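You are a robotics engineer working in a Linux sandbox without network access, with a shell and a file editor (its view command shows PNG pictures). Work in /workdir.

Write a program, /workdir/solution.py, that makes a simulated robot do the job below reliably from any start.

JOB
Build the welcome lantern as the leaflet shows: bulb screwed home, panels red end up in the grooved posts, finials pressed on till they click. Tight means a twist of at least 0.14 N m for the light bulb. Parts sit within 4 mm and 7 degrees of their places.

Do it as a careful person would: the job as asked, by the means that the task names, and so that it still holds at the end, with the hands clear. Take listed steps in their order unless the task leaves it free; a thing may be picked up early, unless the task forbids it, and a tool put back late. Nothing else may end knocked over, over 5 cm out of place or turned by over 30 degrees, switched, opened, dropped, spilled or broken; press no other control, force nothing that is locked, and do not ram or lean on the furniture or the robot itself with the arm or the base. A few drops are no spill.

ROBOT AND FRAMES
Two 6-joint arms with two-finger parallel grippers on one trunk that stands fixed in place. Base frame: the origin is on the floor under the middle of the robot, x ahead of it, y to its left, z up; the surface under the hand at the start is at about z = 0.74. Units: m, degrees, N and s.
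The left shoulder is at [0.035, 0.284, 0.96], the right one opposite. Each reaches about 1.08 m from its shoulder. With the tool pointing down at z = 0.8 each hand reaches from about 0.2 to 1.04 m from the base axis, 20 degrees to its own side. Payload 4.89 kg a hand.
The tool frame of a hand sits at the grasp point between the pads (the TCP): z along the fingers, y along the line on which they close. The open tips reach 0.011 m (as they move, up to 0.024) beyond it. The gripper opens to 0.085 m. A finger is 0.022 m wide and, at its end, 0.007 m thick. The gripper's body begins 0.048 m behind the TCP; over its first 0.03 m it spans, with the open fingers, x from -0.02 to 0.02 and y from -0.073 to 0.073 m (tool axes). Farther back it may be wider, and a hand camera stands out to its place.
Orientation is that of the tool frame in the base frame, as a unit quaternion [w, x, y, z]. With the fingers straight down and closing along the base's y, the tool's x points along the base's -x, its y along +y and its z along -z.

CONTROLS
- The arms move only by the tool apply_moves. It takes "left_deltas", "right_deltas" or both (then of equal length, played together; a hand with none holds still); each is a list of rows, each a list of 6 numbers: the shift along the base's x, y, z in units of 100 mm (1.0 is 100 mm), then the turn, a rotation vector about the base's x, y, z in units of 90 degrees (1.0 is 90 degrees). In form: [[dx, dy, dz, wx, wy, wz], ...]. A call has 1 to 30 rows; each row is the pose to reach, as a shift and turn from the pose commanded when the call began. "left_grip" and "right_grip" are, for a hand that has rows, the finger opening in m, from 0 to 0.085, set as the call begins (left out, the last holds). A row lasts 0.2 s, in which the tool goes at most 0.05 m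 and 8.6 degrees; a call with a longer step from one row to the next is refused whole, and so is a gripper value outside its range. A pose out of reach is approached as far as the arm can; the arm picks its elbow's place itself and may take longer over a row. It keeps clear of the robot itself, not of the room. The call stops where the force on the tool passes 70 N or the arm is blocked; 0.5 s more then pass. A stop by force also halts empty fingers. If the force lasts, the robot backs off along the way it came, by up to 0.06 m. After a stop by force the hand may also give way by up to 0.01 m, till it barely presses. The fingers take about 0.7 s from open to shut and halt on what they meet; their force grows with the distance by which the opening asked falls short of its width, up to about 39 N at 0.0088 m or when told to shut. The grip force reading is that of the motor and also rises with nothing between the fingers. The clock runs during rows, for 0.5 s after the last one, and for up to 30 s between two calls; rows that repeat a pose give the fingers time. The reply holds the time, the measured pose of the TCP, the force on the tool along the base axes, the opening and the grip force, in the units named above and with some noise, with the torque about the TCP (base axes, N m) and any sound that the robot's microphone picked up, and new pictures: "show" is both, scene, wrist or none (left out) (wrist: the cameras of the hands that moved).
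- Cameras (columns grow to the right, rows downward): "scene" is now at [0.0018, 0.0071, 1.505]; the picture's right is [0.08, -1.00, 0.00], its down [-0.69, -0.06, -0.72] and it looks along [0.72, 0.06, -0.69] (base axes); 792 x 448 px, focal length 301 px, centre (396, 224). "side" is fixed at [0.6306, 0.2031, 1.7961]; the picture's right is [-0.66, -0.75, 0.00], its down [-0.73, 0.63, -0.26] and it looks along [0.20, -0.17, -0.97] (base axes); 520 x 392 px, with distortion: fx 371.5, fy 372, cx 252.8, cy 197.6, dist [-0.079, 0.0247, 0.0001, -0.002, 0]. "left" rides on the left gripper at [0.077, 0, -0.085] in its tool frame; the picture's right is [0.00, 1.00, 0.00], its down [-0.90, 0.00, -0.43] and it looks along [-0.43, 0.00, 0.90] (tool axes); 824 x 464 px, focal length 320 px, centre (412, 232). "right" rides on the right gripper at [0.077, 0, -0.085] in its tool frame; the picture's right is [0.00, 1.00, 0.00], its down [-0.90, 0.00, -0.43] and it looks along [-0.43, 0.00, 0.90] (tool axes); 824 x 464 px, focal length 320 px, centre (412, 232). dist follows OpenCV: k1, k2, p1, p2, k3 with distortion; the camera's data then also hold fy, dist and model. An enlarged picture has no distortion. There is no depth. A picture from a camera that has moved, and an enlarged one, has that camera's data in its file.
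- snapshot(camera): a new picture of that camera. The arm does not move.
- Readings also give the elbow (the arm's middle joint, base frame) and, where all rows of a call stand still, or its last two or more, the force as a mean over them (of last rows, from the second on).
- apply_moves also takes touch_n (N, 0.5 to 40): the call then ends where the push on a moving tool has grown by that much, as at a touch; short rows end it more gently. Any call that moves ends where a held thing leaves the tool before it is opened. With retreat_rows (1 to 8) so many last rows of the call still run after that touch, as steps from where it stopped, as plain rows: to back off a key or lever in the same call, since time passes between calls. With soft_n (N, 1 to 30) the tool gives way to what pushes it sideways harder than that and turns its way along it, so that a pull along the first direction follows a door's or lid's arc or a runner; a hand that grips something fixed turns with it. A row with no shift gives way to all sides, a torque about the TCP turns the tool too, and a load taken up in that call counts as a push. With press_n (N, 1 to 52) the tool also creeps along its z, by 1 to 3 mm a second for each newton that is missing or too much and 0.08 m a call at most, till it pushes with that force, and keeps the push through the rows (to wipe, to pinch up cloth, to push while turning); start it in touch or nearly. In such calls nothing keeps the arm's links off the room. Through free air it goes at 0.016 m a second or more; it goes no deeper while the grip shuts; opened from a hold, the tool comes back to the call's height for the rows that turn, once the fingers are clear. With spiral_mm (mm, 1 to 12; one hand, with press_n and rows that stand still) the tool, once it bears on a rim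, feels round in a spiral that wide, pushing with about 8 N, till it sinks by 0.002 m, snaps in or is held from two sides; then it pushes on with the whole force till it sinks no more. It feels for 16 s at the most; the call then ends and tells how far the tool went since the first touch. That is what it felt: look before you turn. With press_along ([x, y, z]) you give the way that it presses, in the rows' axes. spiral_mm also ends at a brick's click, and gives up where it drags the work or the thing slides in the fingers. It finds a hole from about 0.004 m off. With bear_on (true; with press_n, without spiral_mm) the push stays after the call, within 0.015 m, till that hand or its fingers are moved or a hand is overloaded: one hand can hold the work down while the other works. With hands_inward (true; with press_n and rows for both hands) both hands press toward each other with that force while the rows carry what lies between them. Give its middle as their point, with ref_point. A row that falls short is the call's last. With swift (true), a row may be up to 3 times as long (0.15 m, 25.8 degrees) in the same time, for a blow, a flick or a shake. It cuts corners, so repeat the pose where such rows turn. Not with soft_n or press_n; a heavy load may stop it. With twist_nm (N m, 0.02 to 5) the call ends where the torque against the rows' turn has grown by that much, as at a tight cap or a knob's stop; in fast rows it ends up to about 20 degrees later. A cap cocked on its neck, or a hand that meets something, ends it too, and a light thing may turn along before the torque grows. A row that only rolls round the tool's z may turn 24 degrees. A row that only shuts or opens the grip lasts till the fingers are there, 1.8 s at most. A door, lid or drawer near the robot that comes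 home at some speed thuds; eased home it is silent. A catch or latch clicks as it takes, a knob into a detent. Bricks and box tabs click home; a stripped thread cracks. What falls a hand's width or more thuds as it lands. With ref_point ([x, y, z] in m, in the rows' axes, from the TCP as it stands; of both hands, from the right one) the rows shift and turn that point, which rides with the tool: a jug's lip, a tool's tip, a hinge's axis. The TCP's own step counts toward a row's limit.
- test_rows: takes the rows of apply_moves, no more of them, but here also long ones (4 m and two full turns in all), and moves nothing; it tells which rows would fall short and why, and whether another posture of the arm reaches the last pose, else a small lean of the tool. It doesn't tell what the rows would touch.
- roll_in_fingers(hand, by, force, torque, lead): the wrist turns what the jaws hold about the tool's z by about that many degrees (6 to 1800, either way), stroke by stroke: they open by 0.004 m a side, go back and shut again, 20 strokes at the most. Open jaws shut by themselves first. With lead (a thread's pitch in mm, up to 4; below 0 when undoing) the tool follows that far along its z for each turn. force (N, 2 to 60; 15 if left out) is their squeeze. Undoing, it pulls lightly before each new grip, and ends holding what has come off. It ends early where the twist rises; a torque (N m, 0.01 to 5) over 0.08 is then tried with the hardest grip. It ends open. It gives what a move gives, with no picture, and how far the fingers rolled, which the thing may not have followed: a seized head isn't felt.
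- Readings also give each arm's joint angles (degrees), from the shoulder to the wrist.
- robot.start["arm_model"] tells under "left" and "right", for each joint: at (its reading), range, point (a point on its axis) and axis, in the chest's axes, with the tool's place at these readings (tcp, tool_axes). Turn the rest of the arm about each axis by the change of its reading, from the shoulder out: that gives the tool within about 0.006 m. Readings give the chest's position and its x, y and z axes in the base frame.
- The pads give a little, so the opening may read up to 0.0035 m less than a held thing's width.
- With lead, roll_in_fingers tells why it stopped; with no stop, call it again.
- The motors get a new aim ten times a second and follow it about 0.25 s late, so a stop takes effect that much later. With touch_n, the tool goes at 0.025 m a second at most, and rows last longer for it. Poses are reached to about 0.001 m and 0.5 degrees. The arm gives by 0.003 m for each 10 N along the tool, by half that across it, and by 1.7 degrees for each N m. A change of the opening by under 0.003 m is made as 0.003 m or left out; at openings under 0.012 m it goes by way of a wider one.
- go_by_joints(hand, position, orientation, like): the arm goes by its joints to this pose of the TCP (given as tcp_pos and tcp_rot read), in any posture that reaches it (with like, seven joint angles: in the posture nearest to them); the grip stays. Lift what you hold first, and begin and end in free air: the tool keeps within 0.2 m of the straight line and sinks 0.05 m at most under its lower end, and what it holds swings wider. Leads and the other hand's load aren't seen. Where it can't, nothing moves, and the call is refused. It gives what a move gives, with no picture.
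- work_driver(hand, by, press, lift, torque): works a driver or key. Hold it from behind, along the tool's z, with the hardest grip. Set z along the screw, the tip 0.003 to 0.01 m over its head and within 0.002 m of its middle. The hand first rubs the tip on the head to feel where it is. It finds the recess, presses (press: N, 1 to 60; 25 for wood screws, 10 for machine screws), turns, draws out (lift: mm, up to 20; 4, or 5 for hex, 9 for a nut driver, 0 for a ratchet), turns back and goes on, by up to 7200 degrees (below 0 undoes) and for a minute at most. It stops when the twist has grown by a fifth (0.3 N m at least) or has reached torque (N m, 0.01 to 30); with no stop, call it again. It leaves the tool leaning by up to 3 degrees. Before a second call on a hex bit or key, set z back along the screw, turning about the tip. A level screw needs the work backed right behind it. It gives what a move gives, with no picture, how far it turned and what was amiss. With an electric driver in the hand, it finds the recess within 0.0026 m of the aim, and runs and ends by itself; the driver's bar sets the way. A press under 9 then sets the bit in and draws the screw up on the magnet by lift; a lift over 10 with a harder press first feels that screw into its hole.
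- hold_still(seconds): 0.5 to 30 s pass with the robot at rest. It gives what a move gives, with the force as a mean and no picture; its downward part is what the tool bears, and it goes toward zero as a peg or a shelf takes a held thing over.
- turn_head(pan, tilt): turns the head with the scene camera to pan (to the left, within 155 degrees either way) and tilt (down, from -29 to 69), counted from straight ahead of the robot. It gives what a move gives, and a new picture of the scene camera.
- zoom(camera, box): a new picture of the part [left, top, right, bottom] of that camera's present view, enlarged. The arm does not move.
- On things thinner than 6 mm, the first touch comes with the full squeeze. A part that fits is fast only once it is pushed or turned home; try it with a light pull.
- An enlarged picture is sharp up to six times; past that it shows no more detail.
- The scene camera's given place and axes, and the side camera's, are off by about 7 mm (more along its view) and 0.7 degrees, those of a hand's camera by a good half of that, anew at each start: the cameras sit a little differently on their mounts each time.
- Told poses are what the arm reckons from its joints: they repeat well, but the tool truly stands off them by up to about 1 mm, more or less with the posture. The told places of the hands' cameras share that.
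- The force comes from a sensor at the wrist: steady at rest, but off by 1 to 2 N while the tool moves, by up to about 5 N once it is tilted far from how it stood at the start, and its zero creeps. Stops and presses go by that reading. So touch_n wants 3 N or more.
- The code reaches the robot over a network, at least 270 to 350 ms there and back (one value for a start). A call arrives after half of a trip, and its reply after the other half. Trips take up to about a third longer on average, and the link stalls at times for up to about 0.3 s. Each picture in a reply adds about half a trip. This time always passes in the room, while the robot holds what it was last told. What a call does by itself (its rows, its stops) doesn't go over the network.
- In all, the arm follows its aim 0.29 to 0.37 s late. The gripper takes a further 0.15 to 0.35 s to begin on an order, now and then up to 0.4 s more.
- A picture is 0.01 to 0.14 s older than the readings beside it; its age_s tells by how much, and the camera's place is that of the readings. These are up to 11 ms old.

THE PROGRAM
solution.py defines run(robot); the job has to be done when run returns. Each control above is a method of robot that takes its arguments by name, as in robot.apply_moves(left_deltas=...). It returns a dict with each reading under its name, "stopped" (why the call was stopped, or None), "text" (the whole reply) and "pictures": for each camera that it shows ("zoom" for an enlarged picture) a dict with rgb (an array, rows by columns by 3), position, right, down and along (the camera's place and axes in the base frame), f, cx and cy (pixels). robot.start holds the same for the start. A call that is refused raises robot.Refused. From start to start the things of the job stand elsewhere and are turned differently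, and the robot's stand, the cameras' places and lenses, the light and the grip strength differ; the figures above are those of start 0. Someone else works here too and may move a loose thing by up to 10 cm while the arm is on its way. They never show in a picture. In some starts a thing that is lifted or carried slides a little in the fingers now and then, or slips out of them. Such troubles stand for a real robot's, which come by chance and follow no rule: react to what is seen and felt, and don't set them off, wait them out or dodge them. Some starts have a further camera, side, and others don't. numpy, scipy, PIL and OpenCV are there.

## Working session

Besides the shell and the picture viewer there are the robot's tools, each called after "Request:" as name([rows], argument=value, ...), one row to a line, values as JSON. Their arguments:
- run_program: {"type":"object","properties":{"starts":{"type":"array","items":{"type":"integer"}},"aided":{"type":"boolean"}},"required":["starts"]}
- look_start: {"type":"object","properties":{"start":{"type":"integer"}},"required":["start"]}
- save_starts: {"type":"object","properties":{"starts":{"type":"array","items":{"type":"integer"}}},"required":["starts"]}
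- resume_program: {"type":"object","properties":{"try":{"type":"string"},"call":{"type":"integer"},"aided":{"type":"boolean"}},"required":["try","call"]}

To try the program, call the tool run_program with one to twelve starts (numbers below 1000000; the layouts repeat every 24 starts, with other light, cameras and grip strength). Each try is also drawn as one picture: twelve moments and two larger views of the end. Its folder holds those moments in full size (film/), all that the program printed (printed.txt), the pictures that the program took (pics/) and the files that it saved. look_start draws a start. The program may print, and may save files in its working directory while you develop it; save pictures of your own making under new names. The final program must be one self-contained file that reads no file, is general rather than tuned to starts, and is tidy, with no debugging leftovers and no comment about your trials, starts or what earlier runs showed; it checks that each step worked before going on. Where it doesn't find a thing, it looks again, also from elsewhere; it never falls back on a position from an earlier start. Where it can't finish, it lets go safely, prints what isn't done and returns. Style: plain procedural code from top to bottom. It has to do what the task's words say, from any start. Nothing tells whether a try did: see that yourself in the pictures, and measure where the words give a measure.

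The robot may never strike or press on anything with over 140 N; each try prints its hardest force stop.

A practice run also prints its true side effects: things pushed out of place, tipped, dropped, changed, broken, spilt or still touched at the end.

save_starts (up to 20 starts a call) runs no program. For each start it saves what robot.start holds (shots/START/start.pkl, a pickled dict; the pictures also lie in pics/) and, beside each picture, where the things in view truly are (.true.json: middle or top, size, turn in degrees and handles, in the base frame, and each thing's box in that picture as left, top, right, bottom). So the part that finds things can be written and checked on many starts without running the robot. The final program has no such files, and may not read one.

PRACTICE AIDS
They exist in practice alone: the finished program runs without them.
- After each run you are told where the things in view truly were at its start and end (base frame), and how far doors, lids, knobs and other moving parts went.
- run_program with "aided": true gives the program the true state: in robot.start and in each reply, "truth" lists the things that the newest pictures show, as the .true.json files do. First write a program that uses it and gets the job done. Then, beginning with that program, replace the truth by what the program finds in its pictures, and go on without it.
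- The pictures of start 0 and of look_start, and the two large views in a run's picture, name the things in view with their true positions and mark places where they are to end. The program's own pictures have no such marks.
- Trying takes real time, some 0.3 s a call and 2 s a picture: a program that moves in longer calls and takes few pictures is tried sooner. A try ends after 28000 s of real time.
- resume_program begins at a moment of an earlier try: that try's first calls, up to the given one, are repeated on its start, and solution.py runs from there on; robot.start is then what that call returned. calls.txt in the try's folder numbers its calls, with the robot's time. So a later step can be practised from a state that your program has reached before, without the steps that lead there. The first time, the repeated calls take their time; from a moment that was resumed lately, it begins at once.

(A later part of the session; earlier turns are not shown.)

```bash
cd /workdir && cat dev/p3_looking.py
```

```text
# ---------------------------------------------------------------- looking at one thing

UPRIGHT = np.eye(4)
STEEP, SLANTED = ((-13, 0), (10, 0)), ((25, 0), (38, 0))
# How each kind rests on the table, at heading zero; the usual way comes first (the frame lies on a spacer).
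RESTING = {
    "base": [shift(z=0.03)],
    "ring": [UPRIGHT, shift(-0.007, 0, 0.026) @ turn(Y, 90)],
    "bulb": [shift(z=height) @ turn(Y, a) for height, a in ((0.0205, 72), (0.02, 80), (0.0205, 100), (-0.0075, 180))],
    "post": [shift(0.065, 0, 0.01) @ turn(Y, 90)],
    "panel": [shift(0.064, 0, 0.002) @ turn(Y, 90) @ turn(Z, 90)],
    "frame": [shift(z=0.022), shift(z=0.008)],
    "finial": [shift(-0.012, 0, 0.0083) @ turn(Y, 84), UPRIGHT, shift(-0.0074, 0, 0.021) @ turn(Y, 142)],
    "post rack": [UPRIGHT],
    "panel rack": [UPRIGHT],
    "leaflet": [turn(Y, 29)],
}
# Parts that may roll every way between the pads, and the height on their axis at which they are held.
BELLY = {"bulb": 0, "finial": 0.0142}


def extent(name, T):
    return bulk_balls(name, T)[:, :3]


def middle(name, T):
    return apply(T, BULK[kind_of(name)][0][0])


def viewpoints(hand, point, distance, slants):
    """The hand's camera in all free places from which it faces the point; slants are (tilt, roll) of the tool."""
    for far in (distance, 1.3 * distance, 1.7 * distance):
        back = shift(0.233 * far - 0.077, 0, 0.085 - 0.972 * far)
        poses = np.array([at(point, pointing(yaw, tilt)) @ turn(Z, roll) @ back
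                          for tilt, roll in slants for yaw in range(-170, 180, 20)])
        poses = poses[within_reach(posture(hand, poses), ARM_SPAN - 0.01)]
        if len(poses):
            poses = poses[clearance(hand, posture(hand, poses), 0.085) > 0.03]
        if len(poses) > 2:
            break
    if not len(poses):
        raise Trouble("there is no place to look from")
    return [camera_at(hand, T) for T in poses]


def in_sight(camera, name, T):
    """The share of the part's outline that the camera would see."""
    return len(outline(camera, name, T, 40)[0]) / 40


def look_from_elsewhere(hand, name, T, views, slants=STEEP + SLANTED, margin=0.015):
    """A picture of the part from the viewpoint close at hand that adds most to the views taken so far."""
    point, points = middle(name, T), extent(name, T)
    faces = {"post": [0, 1], "panel": [1]}.get(kind_of(name))

    def merit(camera):
        sight = unit(camera["told"][:3, 3] - point)
        change = [min(np.linalg.norm(sight - unit(v["told"][:3, 3] - point)), 0.6)
                  + min(apart(camera["tool"], v["tool"])[1], 90) / 250 for v in views]
        sides = min(*abs(sight @ T[:3, faces]), 0.5) if faces and views else 0
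        return (min(change, default=3 * sight[2]) + 2 * sides + in_sight(camera, name, T)
                - apart(camera["tool"], tool(hand))[1] / 600)

    cameras = viewpoints(hand, point, 0.2 + np.ptp(points, axis=0).max() / 2, slants)
    travel(hand, max(cameras, key=merit)["tool"], 0.085)
    return take_picture(hand, points, margin)


def calibrate(hand):
    """Finds how the hand's camera really sits on its mount, from pictures of the base at differing slants."""
    park(OTHER[hand])
    views, B = [], things["base"]
    for slant in ((0, 0), (35, 0), (30, 90), (35, 180), (30, -90), (20, 0)):
        try:
            view = look_from_elsewhere(hand, "base", B, views, [slant], 0.02)
        except Trouble:
            continue
        sight = unit(B[:3, 3] - view["pose"][:3, 3])
        guesses = [shift(*sight * d) @ turn_about(B, a) for a in (0, -3, 3, -6, 6) for d in np.arange(-0.024, 0.025, 0.006)]
        view["base"], share = best_fit("base", guesses, [view], UPRIGHT, (0.02, 0.02, 0.02, 1, 1, 8), (X, Y), 0.025)
        log('  cal view', hand, round(share, 2)) #D
        if share > 0.6:
            views.append(view)
    if len(views) < 4:
        raise Trouble("the base is not where it was seen")

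    def posed(values):
        error = nudge(values[:6])
        return ({"base": turn_about(shift(*values[6:8]) @ B, values[8])},
                [dict(view, pose=view["told"] @ error) for view in views])

    spread = np.array([0.008] * 3 + [0.4] * 3 + [0.02, 0.02, 5])

    def misses(x):
        poses, cameras = posed(x * spread)
        return np.concatenate([x] + [(project(camera, extent("base", poses["base"])[::9])
                                      - project(view, extent("base", view["base"])[::9])).ravel()
                                     for camera, view in zip(cameras, views)])

    first = least_squares(misses, np.zeros(9), loss="soft_l1").x * spread
    values, shares = adjust(["base"], views, lambda v: posed(first + v), spread / 3, (5, 3, 3))
    log('calibrated', hand, len(views), (first + values).round(4).tolist(), shares) #D
    if shares["base"] < 0.65:
        raise Trouble("the pictures of the base do not agree")
    mount_error[hand] = nudge((first + values)[:6])
    things.update(posed(first + values)[0])


def turn_about(T, degrees, point=None):
    """T, turned about the upright through the point (its own origin if none is given)."""
    point = T[:3, 3] if point is None else point
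    return shift(*point) @ turn(Z, degrees) @ shift(*-point) @ T


def lookalikes(name, T, askew=False):
    """Poses that colours hardly tell from T: a panel's lean, an upturned bulb, a post's ends and, with askew, its roll."""
    kind = kind_of(name)
    if kind == "panel" and lean(T) < 9:
        return [at(T[:3, 3], turn(Z, heading(T[:3, 0])) @ turn(X, a)) for a in (0, -2.7, 2.7, -5.4, 5.4)]
    if kind == "bulb":
        return [T, shift(*T[:2, 3], TABLE) @ RESTING[kind][-1]]
    if kind != "post":
        return [T]
    ends = [UPRIGHT] if lean(T) < 10 else [UPRIGHT, shift(z=-0.065) @ turn(X, 180) @ shift(z=0.065)]
    return [T @ U @ turn(Z, a) for U in ends for a in range(0, 90, 18 if askew else 90)]


def read_ends(name, T, views):
    """The post's pose, turned end for end if its tenon and pin fit the pictures better that way."""
    def share(U):
        cameras = [dict(view, around=dict(view["around"], **{name: U})) for view in views]
        return refine("post ends", U, cameras, UPRIGHT, [0.0005] * 3 + [0] * 3, (4, 3))[1]

    if lean(T) > 10: log('      ends', [round(share(U), 2) for U in lookalikes(name, T)]) #D
    return max(lookalikes(name, T), key=share)


def groove_marks(view, name, T):
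    """For each of the post's four sides, how much darker its middle is than its flanks; nan where it is not seen."""
    marks = np.full(4, np.nan)
    view = dict(view, around=dict(view["around"], **{name: T}))
    for side in range(4):
        S = T @ turn(Z, 90 * side)
        rows = np.array([[apply(S, (0.01, y, z)) for z in np.linspace(-0.105, -0.008, 16)]
                         for y in (-0.0063, 0.0063, -0.0018, -0.0006, 0.0006, 0.0018)])
        pixels = project(view, rows)
        seen = ((pixels > 2) & (pixels < view["size"] - 2)).all((0, 2))
        seen &= ~hidden(view, rows.reshape(-1, 3)).reshape(6, -1).any(0)
        sight = unit(view["pose"][:3, 3] - rows[0, 8]) @ S[:3, :3]
        if sight[0] > max(0.2, 0.5 * abs(sight[1])) and seen.sum() > 3:
            tones = np.log(sample(view["tone"], pixels).sum(2)[:, seen])
            marks[side] = np.median(tones[:2].min(0) - tones[2:], axis=1).max()
    return marks


def read_grooves(name, T, views):
    """The post's pose, turned so that its x and y axes point out of the grooves; and whether that is clear."""
    marks = np.array([groove_marks(view, name, T) for view in views])
    said = np.nan_to_num(np.clip((marks - 0.17) / 0.14, -1, 1)).sum(0)
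    x, y = said[0] - said[2], said[1] - said[3]
    log('      grooves', marks.round(2).tolist(), round(x, 2), round(y, 2)) #D
    return T @ turn(Z, heading(np.where([x < 0, y < 0], -1, 1)) - 45), min(abs(x), abs(y)) > 0.6


def overlaps_mounted(name, T):
    """Whether a loose part at T would share its room with a like part in the lantern: then that one was seen instead."""
    centre, half = BULK[kind_of(name)][0]
    core = apply(T, centre + lattice(*[(-h, 0, h) for h in np.maximum(np.subtract(half, 0.02), 0)]))
    return any((distance_to(core, other, things[other]) < 0.004).mean() > 0.25
               for other in mounted if kind_of(other) == kind_of(name))


def ground_under(name):
    """The point on the table, or on top of a large thing, under the middle of a part."""
    above = middle(name, things[name]) + 0.015 * Z
    plumb = np.linspace(above, (*above[:2], TABLE), 200)
    solid = distance_to_things(plumb, small_loose_parts()) <= 0
    return plumb[solid.argmax() if solid.any() else -1]


def examine(name, views):
    """Measures a loose part anew from all of these views. Tells whether they leave no doubt about its pose."""
    kind, T = kind_of(name), things[name]
    guesses = [turn_about(U, a, middle(name, T)) for U in lookalikes(name, T) for a in (0, -5, 5)]
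    if kind in ("finial", "bulb") and len(views) < 3:
        guesses += [turn_about(T, a, middle(name, T)) for a in range(12, 360, 12)]
        x, y, ground = ground_under(name)
        guesses += [shift(x, y, z) @ turn(Z, a) @ R for z in {TABLE, ground} for R in RESTING[kind]
                    for a in range(0, 360 if round(lean(R)) % 180 else 1, 12)]
    starts = likely_poses(name, guesses, views, (X, Y), 0.012, 5)
    T, share = max((refine(name, U, views, UPRIGHT, (0.004, 0.004, 0, 0, 0, 6), (12, 7, 4, 3, 3)) for U in starts),
                   key=lambda fit: fit[1])
    sure = len(views) > 1
    if sure:
        tried = [(T, (5, 3, 3))] + [(U, (16, 11, 7, 5, 3, 3)) for U in starts[:3]]
        U, better = max((refine(name, U, views, UPRIGHT, [0.004] * 3 + [12] * 3, radii) for U, radii in tried),
                        key=lambda fit: fit[1])
        T = U if better > share + 0.04 else T
        if kind == "post":
            T, sure = read_grooves(name, read_ends(name, T, views), views)
        share = refine(name, T, views[-1:], UPRIGHT, [0.0005] * 3 + [0] * 3, (4, 3))[1]
    note('examine ' + name, views[-1]['hand'], views[-1], [(name, T)], share) #D
    if share < (0.5 if sure else 0.2 + 0.05 * len(views)) or overlaps_mounted(name, T):
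        doubted.append((name, things.pop(name)))
        raise Trouble(f"the {kind} is not where it was seen")
    things[name] = T
    return sure


def inspect(hand, name):
    """Pictures of a loose part from above and aside, of a post till its grooves show; and whether they suffice."""
    park(OTHER[hand])
    views = []
    for _ in range(4):
        views.append(look_from_elsewhere(hand, name, things[name], views))
        if examine(name, views):
            return views, True
    return views, False


def watch(hand):
    """Brings the other hand's camera to where it sees the held part, as far as may be along the line of the grip."""
    name, grip = held[hand]
    T = tool(hand) @ grip
    point = (middle(name, T) + things["base"][:3, 3] + 0.05 * Z) / 2

    def merit(camera):
        sight = unit(camera["told"][:3, 3] - middle(name, T))
        squarely = min(abs(sight @ tool(hand)[:3, 1]), 0.4 if kind_of(name) in ("finial", "ring") else 0.7)
        return (squarely + 1.5 * in_sight(camera, name, T) + 0.7 * in_sight(camera, "base", things["base"])
                - 0.1 * strain(OTHER[hand], camera["tool"])[0] - apart(camera["tool"], tool(OTHER[hand]))[1] / 900)

    cameras = viewpoints(OTHER[hand], point, 0.37, ((32, 0), (44, 0), (56, 0)))
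    with contextlib.suppress(InTheWay):
        travel(OTHER[hand], max(cameras, key=merit)["tool"], 0.085)


def fit_base(view, span=0.005):
    B = things["base"]
    return best_fit("base", [turn_about(B, a) for a in (0, -1.5, 1.5)], [view], UPRIGHT,
                    (0.003, 0.003, 0.001, 0, 0, 2), (X, Y), span, 2)


def onto_pin(B, finial, views):
    """The lantern's pose, shifted by as much as the pin under the held finial stands off its place."""
    place = min((B @ poses[0] for poses in PLACES["finial"]), key=lambda T: apart(T, finial)[0])
    views = [dict(view, around={"finial": finial, "frame": B @ mounted["frame"][1]}) for view in views]
    pin, share = best_fit("pin", [place], views, UPRIGHT, (0.0015, 0.0015, 0.0003, 0, 0, 0), (X, Y), 0.002, 1)
    log('    pin', (difference(place, pin)[0] * 1000).round(1), round(share, 2)); now['pin'] = pin #D
    return shift(*difference(place, pin)[0][:2]) @ B if share > 0.4 else B


def fit_held(hand, views):
    """From pictures of the held part and of the lantern by both cameras: the poses of both, and how well they fit."""
    name, grip = held[hand]
    F = tool(hand)
    (theirs, their_share), (own, own_share) = fit_base(views[2]), fit_base(views[3])
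    # The held part may hide so much of the lantern from its own hand's camera that this fit tells nothing.
    own_share *= in_sight(views[3], "base", own) > 0.11
    offset = own[:3, 3] - theirs[:3, 3]
    if min(their_share, own_share) < 0.5 or np.linalg.norm(offset) > 0.004:
        own, offset = own if own_share > their_share else theirs, np.zeros(3)
    B = at(own[:3, 3] * [1, 1, 0] + things["base"][2, 3] * Z, own)

    def cameras(change):
        return [dict(view, pose=shift(*(offset + change) * (view["hand"] != hand)) @ view["pose"],
                     around=dict(view["around"], base=B)) for view in views]

    pivot = F @ shift(z=0.012)
    seats_in_hand, spread = [grip], [0.003, 0.0005, 0.003, 0.5, 3, 0.7]
    if kind_of(name) in BELLY:
        belly, sideways = shift(z=BELLY[kind_of(name)]), unit(np.cross(grip[1, :3], Z))
        seats_in_hand = [grip @ belly @ turn(sideways, a) @ inv(belly) for a in (0, -5, 5, -10, 10, -15, 15)]
        spread = [0.003, 0.001, 0.003, 3, 3, 3]
    if kind_of(name) in ("post", "panel"):
        seats_in_hand = [inv(F) @ shift(z=-slid) @ F @ grip for slid in (0, 0.015, 0.03)]
    guesses = [pivot @ turn(Y, a) @ inv(pivot) @ F @ G for a in sorted(range(-36, 37, 3), key=abs) for G in seats_in_hand]
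    found, _ = best_fit(name, guesses, cameras(0)[:2], F, spread, (F[:3, 0], F[:3, 2]), 0.009, 3 + len(guesses) // 40)

    def posed(values):
        return ({"base": turn_about(shift(*values[6:8]) @ B, values[8]),
                 name: pivot @ nudge(values[:6]) @ inv(pivot) @ found}, cameras(values[9:]))

    values, shares = adjust(["base", name], views, posed, spread + [0.001, 0.001, 1] + [0.0008] * 3, (5, 3, 3))
    poses, cameras = posed(values)
    now['fit'] = (cameras, (offset + values[9:]) * 1000, own_share, their_share) #D
    if kind_of(name) == "finial":
        poses["base"] = onto_pin(poses["base"], poses[name], cameras[:2])
    return poses, shares


def measure_held(hand):
    """Measures, with both hands' cameras, how the part sits in the fingers and where the lantern stands."""
    name, grip = held[hand]
    lantern = np.vstack([extent(part, things[part]) for part in ["base", *mounted]])
    views = [take_picture(h, points) for points in (extent(name, tool(hand) @ grip), lantern) for h in (OTHER[hand], hand)]
    poses, shares = fit_held(hand, views)
    for camera in now['fit'][0][1:]: show(dict(camera, around=dict(camera['around'], **poses)), poses.items(), 'held ' + name) #D
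    note('held ' + name, OTHER[hand], now['fit'][0][0], [(n, poses[n]) for n in (name, 'base')], shares[name]) #D
    d, w = difference(grip, inv(tool(hand)) @ poses[name]); log('    in-hand', (d * 1000).round(1), w.round(1), 'base', (difference(things['base'], poses['base'])[0] * 1000).round(1)[:2], 'cam', now['fit'][1].round(1), 'share %.2f' % shares['base']) #D
    if shares["base"] < 0.45:
        raise Trouble("the base is not where it was seen")
    place_base(poses["base"])
    if shares[name] > 0.45:
        held[hand] = (name, inv(tool(hand)) @ poses[name])
```

```bash
cd /workdir && cat dev/p4_finding.py
```

```text
# ---------------------------------------------------------------- finding things by their colours

def border(a, b, z, n=6):
    corners = oblong(a, b, z)
    return np.vstack([np.linspace(p, q, n, endpoint=False) for p, q in zip(corners, np.roll(corners, -1, 0))])


def ball(radius, z=0.0):
    return np.vstack([circle(radius * np.cos(a), z + radius * np.sin(a), n=n) for a, n in ((-0.8, 5), (0, 8), (0.8, 5))])


# What marks each kind: colours that are (weight above zero) or are not to be seen at points of its own frame, in mm.
MARKS = {
    "leaflet": [("paper", 1, lattice([0], np.linspace(-200, 200, 11), [10, 60, 120])),
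                ("paper", -0.5, lattice([0], np.linspace(-200, 200, 11), [-10])),
                ("paper", -0.5, lattice([0], [-222, 222], [10, 60, 120])),
                ("dark", 1, np.vstack([lattice([0], [-124, -82, 82, 124], [28, 56]), lattice([0], [145, 165], [132, 205])])),
                ("dark", -1, np.vstack([lattice([0], [-150, -56, 0, 56, 150], [20, 60]),
                                        lattice([0], [-103, 103], [100, 150])]))],
    "base": [("wood", 0.5, border(68, 68, -2)), ("wood", 0.5, border(32, 32, -2, 3)), ("wood", -0.5, border(88, 88, -8))],
    "frame": [("wood", 0.5, border(69, 69, -2)), ("wood", 0.5, border(48, 48, -2)),
              ("wood", -0.3, border(85, 85, -4)), ("wood", -0.3, border(28, 28, -4, 3))],
    "spacer": [("pine", 1, lattice(np.linspace(-30, 30, 7), [-3, 3], [5]))],
    "post rack": [("pine", 0.7, border(28, 118, 20, 8)), ("wood", 0.4, lattice([0], np.arange(-100, 101, 10), [70, 130])),
                  ("pine", -0.5, border(46, 136, 12, 8))],
    "panel rack": [("silk", 0.6, lattice([-35, 0, 35], [-75, -25, 25, 75], [115, 50])), ("pine", 0.6, border(54, 94, 22, 8)),
                   ("pine", -0.5, border(71, 111, 10, 8))],
    "post": [("wood", 0.8, lattice([-6, 6], [-6, 6], np.linspace(-124, -6, 8))),
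             ("pine", 0.3, np.vstack([lattice([-4, 4], [-4, 4], [-139]), lattice([0], [0], [7, 12])])),
             ("wood", -0.3, lattice([-18, 18], [-18, 18], np.linspace(-120, -10, 5)))],
    "panel": [("red", 0.5, lattice([-38, -15, 15, 38], [0], [-12, -32, -44])),
              ("blue", 0.5, lattice([-38, -15, 15, 38], [0], [-56, -80, -102]))],
    "ring": [("brass", 1, np.vstack([circle(21, z, n=12) for z in (3, 11)])),
             ("brass", -0.4, circle(37, 7)), ("brass", -0.2, circle(4, 9, n=4))],
    "bulb": [("white", 1, np.vstack([ball(13), circle(5, -22, n=4)])), ("white", -0.7, ball(34))],
    "finial": [("brass", 1, np.vstack([circle(4, z, n=4) for z in (4, 12, 19)])), ("brass", -0.7, ball(25, 12))],
}
# The colours that each kind shows somewhere.
OWN_COLOURS = {"base": "wood", "frame": "wood", "post": "wood pine", "panel": "wood red blue silk", "ring": "brass pine",
               "finial": "brass pine", "bulb": "white", "post rack": "wood pine", "panel rack": "wood pine",
               "spacer": "wood pine", "leaflet": "wood pine brass white red blue silk"}
SILK_CORNERS = oblong(41.7, 56.85, 0, 0, -64.15)[:, [0, 2, 1]] / 1000
PLAN = np.stack(np.meshgrid(np.arange(0.46, 1.25, 0.004), np.arange(-0.8, 0.8, 0.004), [TABLE], indexing="ij"), -1)[:, :, 0]
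# Places of the left tool from which its camera sees the table: x, y, z, yaw, tilt, roll. The right ones mirror them.
LOOKOUTS = [(0.7, 0.42, 1.15, 0, 0, 0), (0.92, 0.26, 1.09, -10, 22, 140), (0.72, 0.1, 1.15, 0, 0, 0)]
LARGE_THINGS = ["base", "frame", "panel rack", "post rack"]
NAMES = ["leaflet", *LARGE_THINGS, "ring"] + [
    f"{kind} {k}" for kind in ("panel", "post", "finial") for k in (1, 2, 3, 4)] + ["bulb"]
chance = np.random.default_rng(1)


def robot_mask(view):
    """One where the view is not blocked by the robot itself."""
    mask = np.ones(view["rgb"].shape[:2], np.float32)
    depths = apply(inv(view["pose"]), view["robot"][:, :3])
    for pixel, depth, radius in zip(project(view, view["robot"][:, :3]), depths, view["robot"][:, 3]):
        if depth[2] > radius + 0.02:
            size = view["f"] * (radius + 0.003) * np.linalg.norm(depth) / depth[2] ** 2
            cv2.circle(mask, tuple(int(v) for v in pixel), int(size), 0, -1)
    return mask


def against_table(view):
    """Log ratios of the picture's red, green and blue to the table's. Where the table burns out, glare takes its tint."""
    logs = np.log((view["tone"] ** 2 + 8) / 263)
    pixels = project(view, PLAN[38:135:2, 60:340:2])
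    bare = sample(logs, pixels)[sample(view["free"], pixels, cv2.BORDER_CONSTANT) > 0.99]
    lit, sound = np.percentile(bare[:, 1], 35), bare[bare.max(1) < -0.03]
    tint = np.median(sound[sound[:, 1] >= min(lit, np.percentile(sound[:, 1], 85))], 0)
    table = tint - tint[1] + np.median(bare[bare[:, 1] >= lit, 1])
    ratios = logs - table
    return ratios + rise(logs, -0.04, -0.015) * rise(table, -0.09, -0.06) * (ratios.max(2, keepdims=True) - ratios)


def sort_colours(view):
    """Adds maps of the parts' colours to a view. They are judged against the colour of the table."""
    view["free"] = robot_mask(view)
    view["claimed"] = {}
    view["glare"] = rise(view["tone"][..., 1:].max(2) ** 2, 242, 250).astype(np.float16)
    r, g, b = against_table(view).transpose(2, 0, 1)
    redness, yellowness = r - g, g - b
    red, blue = rise(redness, 0.5, 0.8), rise(-yellowness, 0.15, 0.35)
    plain = rise(g, -0.35, -0.2) * rise(yellowness, -0.05, -0.02) * rise(-yellowness, -0.1, -0.06) * view["free"]
    sums = cv2.blur(cv2.blur(np.dstack([g * plain, yellowness * plain, plain]), (51, 51)), (51, 51))
    smooth = cv2.GaussianBlur(yellowness, (0, 0), 1.5)
    brighter, whiter = g - sums[..., 0] / (sums[..., 2] + 0.01), sums[..., 1] / (sums[..., 2] + 0.01) - smooth
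    view["colours"] = {
        "table": rise(g, -0.4, -0.25) * rise(-abs(redness), -0.06, -0.04) * rise(-abs(yellowness), -0.06, -0.04),
        "wood": rise(redness, 0.08, 0.14) * rise(-g, 0.2, 0.35) * rise(1.6 * redness - yellowness, -0.05, 0.03) * (1 - red),
        "pine": rise(yellowness, 0.07, 0.13) * rise(g, -0.7, -0.45) * rise(yellowness - redness, -0.02, 0.04),
        "brass": rise(yellowness - 1.4 * np.maximum(redness, 0), 0.04, 0.16),
        "paper": rise(-smooth, 0.012, 0.04) * rise(g, -0.2, -0.05),
        "white": rise(whiter, 0.01, 0.03) * rise(brighter, -0.12, 0.02),
        "dark": rise(-g, 0.4, 0.7), "red": red, "blue": blue, "silk": np.maximum(np.maximum(red, blue), rise(-g, 1.3, 1.8)),
    }
    view["colours"] = {colour: (image * view["free"]).astype(np.float16) for colour, image in view["colours"].items()}
    return view


def cover(view, faces):
    """A mask of where these faces lie in the view."""
    mask = np.zeros(view["free"].shape, np.uint8)
    for face in np.clip(project(view, faces), -5000, 5000).round().astype(np.int32):
        cv2.fillConvexPoly(mask, face, 1)
    return mask


def claim(view, mask, colours):
    """Notes that a part of the view shows something known, which accounts for these colours."""
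    view["free"] = view["free"] * (1 - mask)
    view["claimed"].update({colour: mask | view["claimed"].get(colour, 0) for colour in colours.split()})


def blank_out(views, name, T):
    kind = kind_of(name)
    for view in views:
        mask = cover(view, apply(T, (BARE_BASE if kind == "base" else SHAPES[kind])["faces"]))
        claim(view, cv2.dilate(mask, np.ones((5, 5), np.uint8)), OWN_COLOURS[kind])


def blank_out_room(view):
    """Sets aside what the view shows beyond the table's edges."""
    spots = onto_level(view, np.indices(view["free"].shape)[::-1].transpose(1, 2, 0), TABLE)
    on_table = sample(now["table top"], (spots - PLAN[0, 0])[..., 1::-1] / 0.004 + 0.5, cv2.BORDER_CONSTANT) > 0.5
    claim(view, (~on_table).astype(np.uint8), "wood pine brass white")


def votes(views, colour):
    """For each view, where it shows the colour unaccounted for, and where it has a say. Glare hides the light colours."""
    ballots = []
    for view in views:
        image = view["colours"][colour].astype(np.float32)
        before = rise(image, 0.75, 1) * (1 - view["free"]) * (1 - view["claimed"].get(colour, 0))
        dazzled = view["glare"] * (1 - image) * (colour in ("paper", "white", "brass"))
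        ballots.append((view, np.dstack([image * view["free"] + before, (1 - dazzled) * view["free"] + before])))
    return ballots


def evidence(ballots, points):
    """How clearly the views show a colour at these points."""
    total = sum(sample(image, project(view, points), cv2.BORDER_CONSTANT) for view, image in ballots)
    return (total[..., 0] + 0.15) / (total[..., 1] + 0.6)


def likeness(kind, views):
    """A function that tells, for poses, how well a thing of this kind there would explain the colours."""
    ballots = {colour: votes(views, colour) for colour in {mark[0] for mark in MARKS[kind]}}
    return lambda poses: sum(weight * evidence(ballots[colour], placed(poses, points / 1000)).mean(1)
                             for colour, weight, points in MARKS[kind])


def improve(kind, merit, poses, spread, rounds=14):
    """A random search that starts from the best of these poses; spread gives its first steps (shift, turn)."""
    centre = np.array(BULK[kind][0][0])
    for k in range(rounds):
        parents = poses[np.argsort(-merit(poses))[:max(3, 30 - 3 * k)]]
        poses = np.repeat(parents, 240 // len(parents), 0)
        steps = chance.normal(size=(len(poses), 6)) * spread * 0.82 ** k
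        centres = placed(poses, centre[None])[:, 0] + steps[:, :3]
        poses[:, :3, :3] = Rotation.from_rotvec(steps[:, 3:], degrees=True).as_matrix() @ poses[:, :3, :3]
        poses[:, :3, 3] = centres - poses[:, :3, :3] @ centre
        poses = np.concatenate([parents, poses])
    merits = merit(poses)
    return poses[merits.argmax()], merits.max()


def hot_spots(kind, colour, views, heights, count):
    """The points over the table, at one of these heights, where a colour of this kind is densest."""
    size = np.median(BULK[kind][0][1])
    ballots = votes(views, colour)
    density = [(evidence(ballots, PLAN + h * Z) - 0.25) * now["table top"] for h in heights]
    density = np.array([cv2.GaussianBlur(np.maximum(d, 0), (0, 0), size * 150) for d in density])
    spots = []
    for _ in range(count):
        level, row, column = np.unravel_index(density.argmax(), density.shape)
        spots.append(PLAN[row, column] + heights[level] * Z)
        density[:, np.linalg.norm(PLAN - PLAN[row, column], axis=2) < size + 0.03] = 0
    return spots


def seats(kind):
    """The poses in which the racks and the lantern may hold a part."""
    poses = [things["base"] @ T for _, T in free_places(kind)] if kind in PLACES and now.get("turn") == kind else []
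    if kind == "post":
        poses += [things["post rack"] @ shift(0, y, 0.152) for y in (-0.1, -0.05, 0, 0.05, 0.1)]
    if kind == "panel":
        poses += [things["panel rack"] @ shift(0, y, 0.133) for y in (-0.075, -0.025, 0.025, 0.075)]
    return poses


def vacant(kind, T):
    return all(np.linalg.norm(middle(name, U) - middle(kind, T)) > 0.015
               for name, U in things.items() if kind_of(name) == kind)


def unsteadiness(kind, poses):
    """How far poses are from ones in which a thing could rest: it sinks into others, or lacks support on one side."""
    def gaps(points):
        return np.minimum(distance_to_things(points), distance_to_table(points))

    core = np.vstack([points for _, weight, points in MARKS[kind] if weight > 0]) / 1000
    skin = placed(poses, extent(kind, UPRIGHT))
    outward = (skin - placed(poses, middle(kind, UPRIGHT)[None])) @ circle(1, 0, n=6).T
    lacking = (gaps(skin)[..., None] + np.maximum(-outward, 0)).min(1).max(1)
    return 0.6 * rise(-gaps(placed(poses, core[::len(core) // 12])), 0.001, 0.006).mean(1) + 0.2 * rise(lacking, 0.004, 0.04)


def stray_poses(kind, views, merit):
    """Poses that explain the colours well, at any height and slant, with their merits."""
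    size = np.median(BULK[kind][0][1])
    for colour, marks in {colour: points / 1000 for colour, weight, points in MARKS[kind] if weight > 0}.items():
        spots = hot_spots(kind, colour, views, np.arange(0.01, 0.2, 0.012), 3)
        for spot, rest in itertools.product(spots, [RESTING[kind][0], UPRIGHT, None]):
            poses = np.tile(UPRIGHT, (900, 1, 1))
            poses[:, :3, :3] = Rotation.random(900, chance).as_matrix() if rest is None else (
                Rotation.from_euler("z", chance.uniform(0, 2 * np.pi, (900, 1))).as_matrix() @ rest[:3, :3])
            poses = at(spot - placed(poses, marks)[np.arange(900), chance.integers(len(marks), size=900)], poses)
            tilt = 12 * (rest is None)
            T, value = improve(kind, merit, poses, np.array([size / 6 + 0.006] * 3 + [tilt, tilt, 12]), 16)
            yield T, value - (0.05 if rest is None else 0.025), True


def silk_poses(view):
    """Poses of the panels whose silk the view shows whole, worked out from its four corners."""
    silk = cv2.erode((view["colours"]["red"] + view["colours"]["blue"] > 0.5).astype(np.uint8), np.ones((3, 3)))
    patches = [c for c in cv2.findContours(silk, cv2.RETR_EXTERNAL, cv2.CHAIN_APPROX_NONE)[0] if cv2.contourArea(c) > 1200]
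    for patch in patches:
        corners = cv2.approxPolyN(patch, 4).reshape(4, 2)
        for first in range(4) if cv2.contourArea(patch) > 0.85 * cv2.contourArea(corners) else ():
            pixels = np.roll(corners, first, 0) + 0.5
            _, turned, place = cv2.solvePnP(SILK_CORNERS, (pixels - view["centre"]) / view["f"], np.eye(3), None,
                                            flags=cv2.SOLVEPNP_IPPE)
            T = view["pose"] @ shift(*place[:, 0]) @ turn(turned[:, 0], np.degrees(1))
            if abs(project(view, apply(T, SILK_CORNERS)) - pixels).max() < 4:
                yield T


def candidates(kind, views, anyhow):
    """Likely poses of a thing, best first, as (pose, merit, whether it rests otherwise than in a seat or on the table)."""
    colours = likeness(kind, views)

    def merit(poses):
        return colours(poses) - np.concatenate([unsteadiness(kind, poses[k:k + 90]) for k in range(0, len(poses), 90)])

    level = np.array([np.median(BULK[kind][0][1]) / 4 + 0.003] * 2 + [0, 0, 0, 8])
    found = [(T, colours(T[None])[0] + 0.05, False) for T in seats(kind) if vacant(kind, T)]
    colour, _, marks = MARKS[kind][0]
    for rank, rest in enumerate(RESTING[kind][:1] if kind == "frame" and not anyhow else RESTING[kind]):
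        for spot in hot_spots(kind, colour, views, [apply(rest, marks[0] / 1000)[2]], 7 if kind == "finial" else 5):
            T, value = improve(kind, merit, np.array([shift(*spot[:2], TABLE) @ S @ rest for S in SPINS]), level)
            found.append((T, value - 0.03 * rank, False))
    if kind == "leaflet":
        anywhere = [shift(*spot) @ RESTING[kind][0] for spot in PLAN[::4, ::6][now["table top"][::4, ::6] > 0]]
        found.append((*improve(kind, colours, np.array(anywhere), level), False))
    if anyhow:
        found += stray_poses(kind, views, merit)
    if anyhow and kind == "panel":
        found += [(T, colours(T[None])[0] + 0.2, True) for view in views for T in silk_poses(view) if vacant(kind, T)]
    return sorted(found, key=lambda f: -f[1])


def find(name, views, anyhow):
    """The likeliest pose of a thing, or None. For large things and lost ones the edges have a say beside the colours."""
    kind = kind_of(name)
    found = [(T, merit, askew) for T, merit, askew in candidates(kind, views, anyhow)
             if merit > (0.27 if anyhow else 0.35) and not overlaps_mounted(name, T)]
    if not found or not anyhow and kind not in LARGE_THINGS:
        if found: log('  found', name, fmt(found[0][0]), 'merit %.2f' % found[0][1], nearest_truth(name, found[0][0], views)) #D
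        return found[0][0] if found else None
    sights, tested, best = [dict(view, around=scenery()) for view in views], [], (-1, None)
    for T, merit, askew in found:
        if any(apart(T, U)[0] < 0.006 and lean(inv(T) @ U) < 7 for U in tested):
            continue
        tested.append(T)
        spread = (0.004, 0.004, 0.004 * askew, 4 * askew, 4 * askew, 4)
        T, share = best_fit(name, lookalikes(name, T, askew), sights, UPRIGHT, spread, (X, Y), 0.008, 10)
        doubts = sum(np.linalg.norm(middle(name, T) - middle(other, U)) < 0.006
                     for other, U in doubted if kind_of(other) == kind)
        log('    cand', name, fmt(T), 'merit %.2f share %.2f' % (merit, share), doubts, nearest_truth(name, T, views)) #D
        if not overlaps_mounted(name, T):
            best = max(best, (merit + share - 0.1 * doubts, T), key=lambda b: b[0])
        if len(tested) == (6 if anyhow else 1):
            break
    if best[1] is not None: log('  found', name, fmt(best[1]), 'score %.2f' % best[0], nearest_truth(name, best[1], views)) #D
    return best[1]


def find_table(views):
    """Finds the table's front edge as a straight step in brightness, and the table's top behind it by its colour."""
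    strip, steps = PLAN[:65, 75:325], 0
    for view in views:
        pixels = project(view, strip)
        tone, seen = np.log(sample(view["tone"], pixels).sum(2)), sample(view["free"], pixels, cv2.BORDER_CONSTANT) > 0.99
        steps = steps + np.minimum(abs(tone[2:] - tone[:-2]), 0.12) * (seen[2:] & seen[:-2])
    front = strip[1 + cv2.GaussianBlur(steps, (0, 0), 12, sigmaY=1).argmax(0), np.arange(strip.shape[1])]
    x, slope = least_squares(lambda v: v[0] + v[1] * front[:, 1] - front[:, 0], [np.median(front[:, 0]), 0],
                             loss="cauchy", f_scale=0.004).x
    now["table"] = shift(x, 0, TABLE) @ turn(Z, -np.degrees(np.arctan(slope)))
    top = ((evidence(votes(views, "table"), PLAN) > 0.4) & (inland(PLAN) > 0)).astype(np.uint8)
    labels, stats = cv2.connectedComponentsWithStats(cv2.morphologyEx(top, cv2.MORPH_OPEN, np.ones((3, 3))))[1:3]
    hull = cv2.convexHull(np.argwhere(labels == 1 + stats[1:, cv2.CC_STAT_AREA].argmax())[:, ::-1].astype(np.int32))
    now["table top"] = cv2.erode(cv2.fillConvexPoly(np.zeros(top.shape, np.float32), hull, 1), np.ones((1, 13)))


def enter(views, name, T):
    things[name] = T
    blank_out(views, name, T)


def sorted_views(views):
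    """Copies of the views with their colours sorted, and with all that is known blanked out."""
    views = [sort_colours(dict(view, pose=view["told"] @ mount_error[view["hand"]])) for view in views]
    if "leaflet" not in things:
        find_table(views)
    else:
        for view in views:
            blank_out_room(view)
    for name, T in things.items():
        blank_out(views, name, T)
    return views


def locate(views, names, anyhow=()):
    """Finds in the views those of the named things that are not known. Those named in anyhow may lie in any way."""
    views = sorted_views(views)
    for name in names:
        if name in things:
            continue
        kind = kind_of(name)
        T = find(name, views, name in anyhow)
        if T is None and kind not in PLACES:
            raise Trouble(f"the {kind} is not to be seen")
        if T is None:
            continue
        if kind.endswith("rack") and not mounted:
            things[name], part = T, kind_of(name[:-4])
            poses = np.array(seats(part))
            for k, index in enumerate(np.argsort(-likeness(part, views)(poses))[:4]):
                enter(views, f"{part} {k + 1}", poses[index])
                log('  seat', part, fmt(poses[index]), nearest_truth(part, poses[index], views)) #D
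        enter(views, name, T)
        if kind == "frame" and "spacer" not in things:
            poses = at((*T[:2, 3], TABLE), T) @ QUARTERS[:2]
            log('  spacer', likeness('spacer', views)(poses).round(2)) #D
            enter(views, "spacer", poses[likeness("spacer", views)(poses).argmax()])
        if kind == "leaflet":
            local = apply(inv(T), PLAN)
            now["table top"] *= (local[..., 0] < 0) | (abs(local[..., 1]) > 0.26)


def look_round(again):
    """Pictures of the whole table from both hands; when it is done again, from somewhat other places."""
    views = []
    for hand, side in SIDE.items():
        park(OTHER[hand])
        for x, y, z, yaw, tilt, roll in LOOKOUTS:
            spot = np.array([x, y * side, z]) + again * chance.uniform((-0.05, -0.06, -0.03), (0, 0.06, 0))
            travel(hand, at(spot, pointing(yaw * side, tilt) @ turn(Z, roll * side)), 0.085)
            views.append(take_picture(hand))
            keepview(views[-1], 'survey') #D
            views[-1]['truth'] = now.get('truth') #D
        park(hand)
    return views
```

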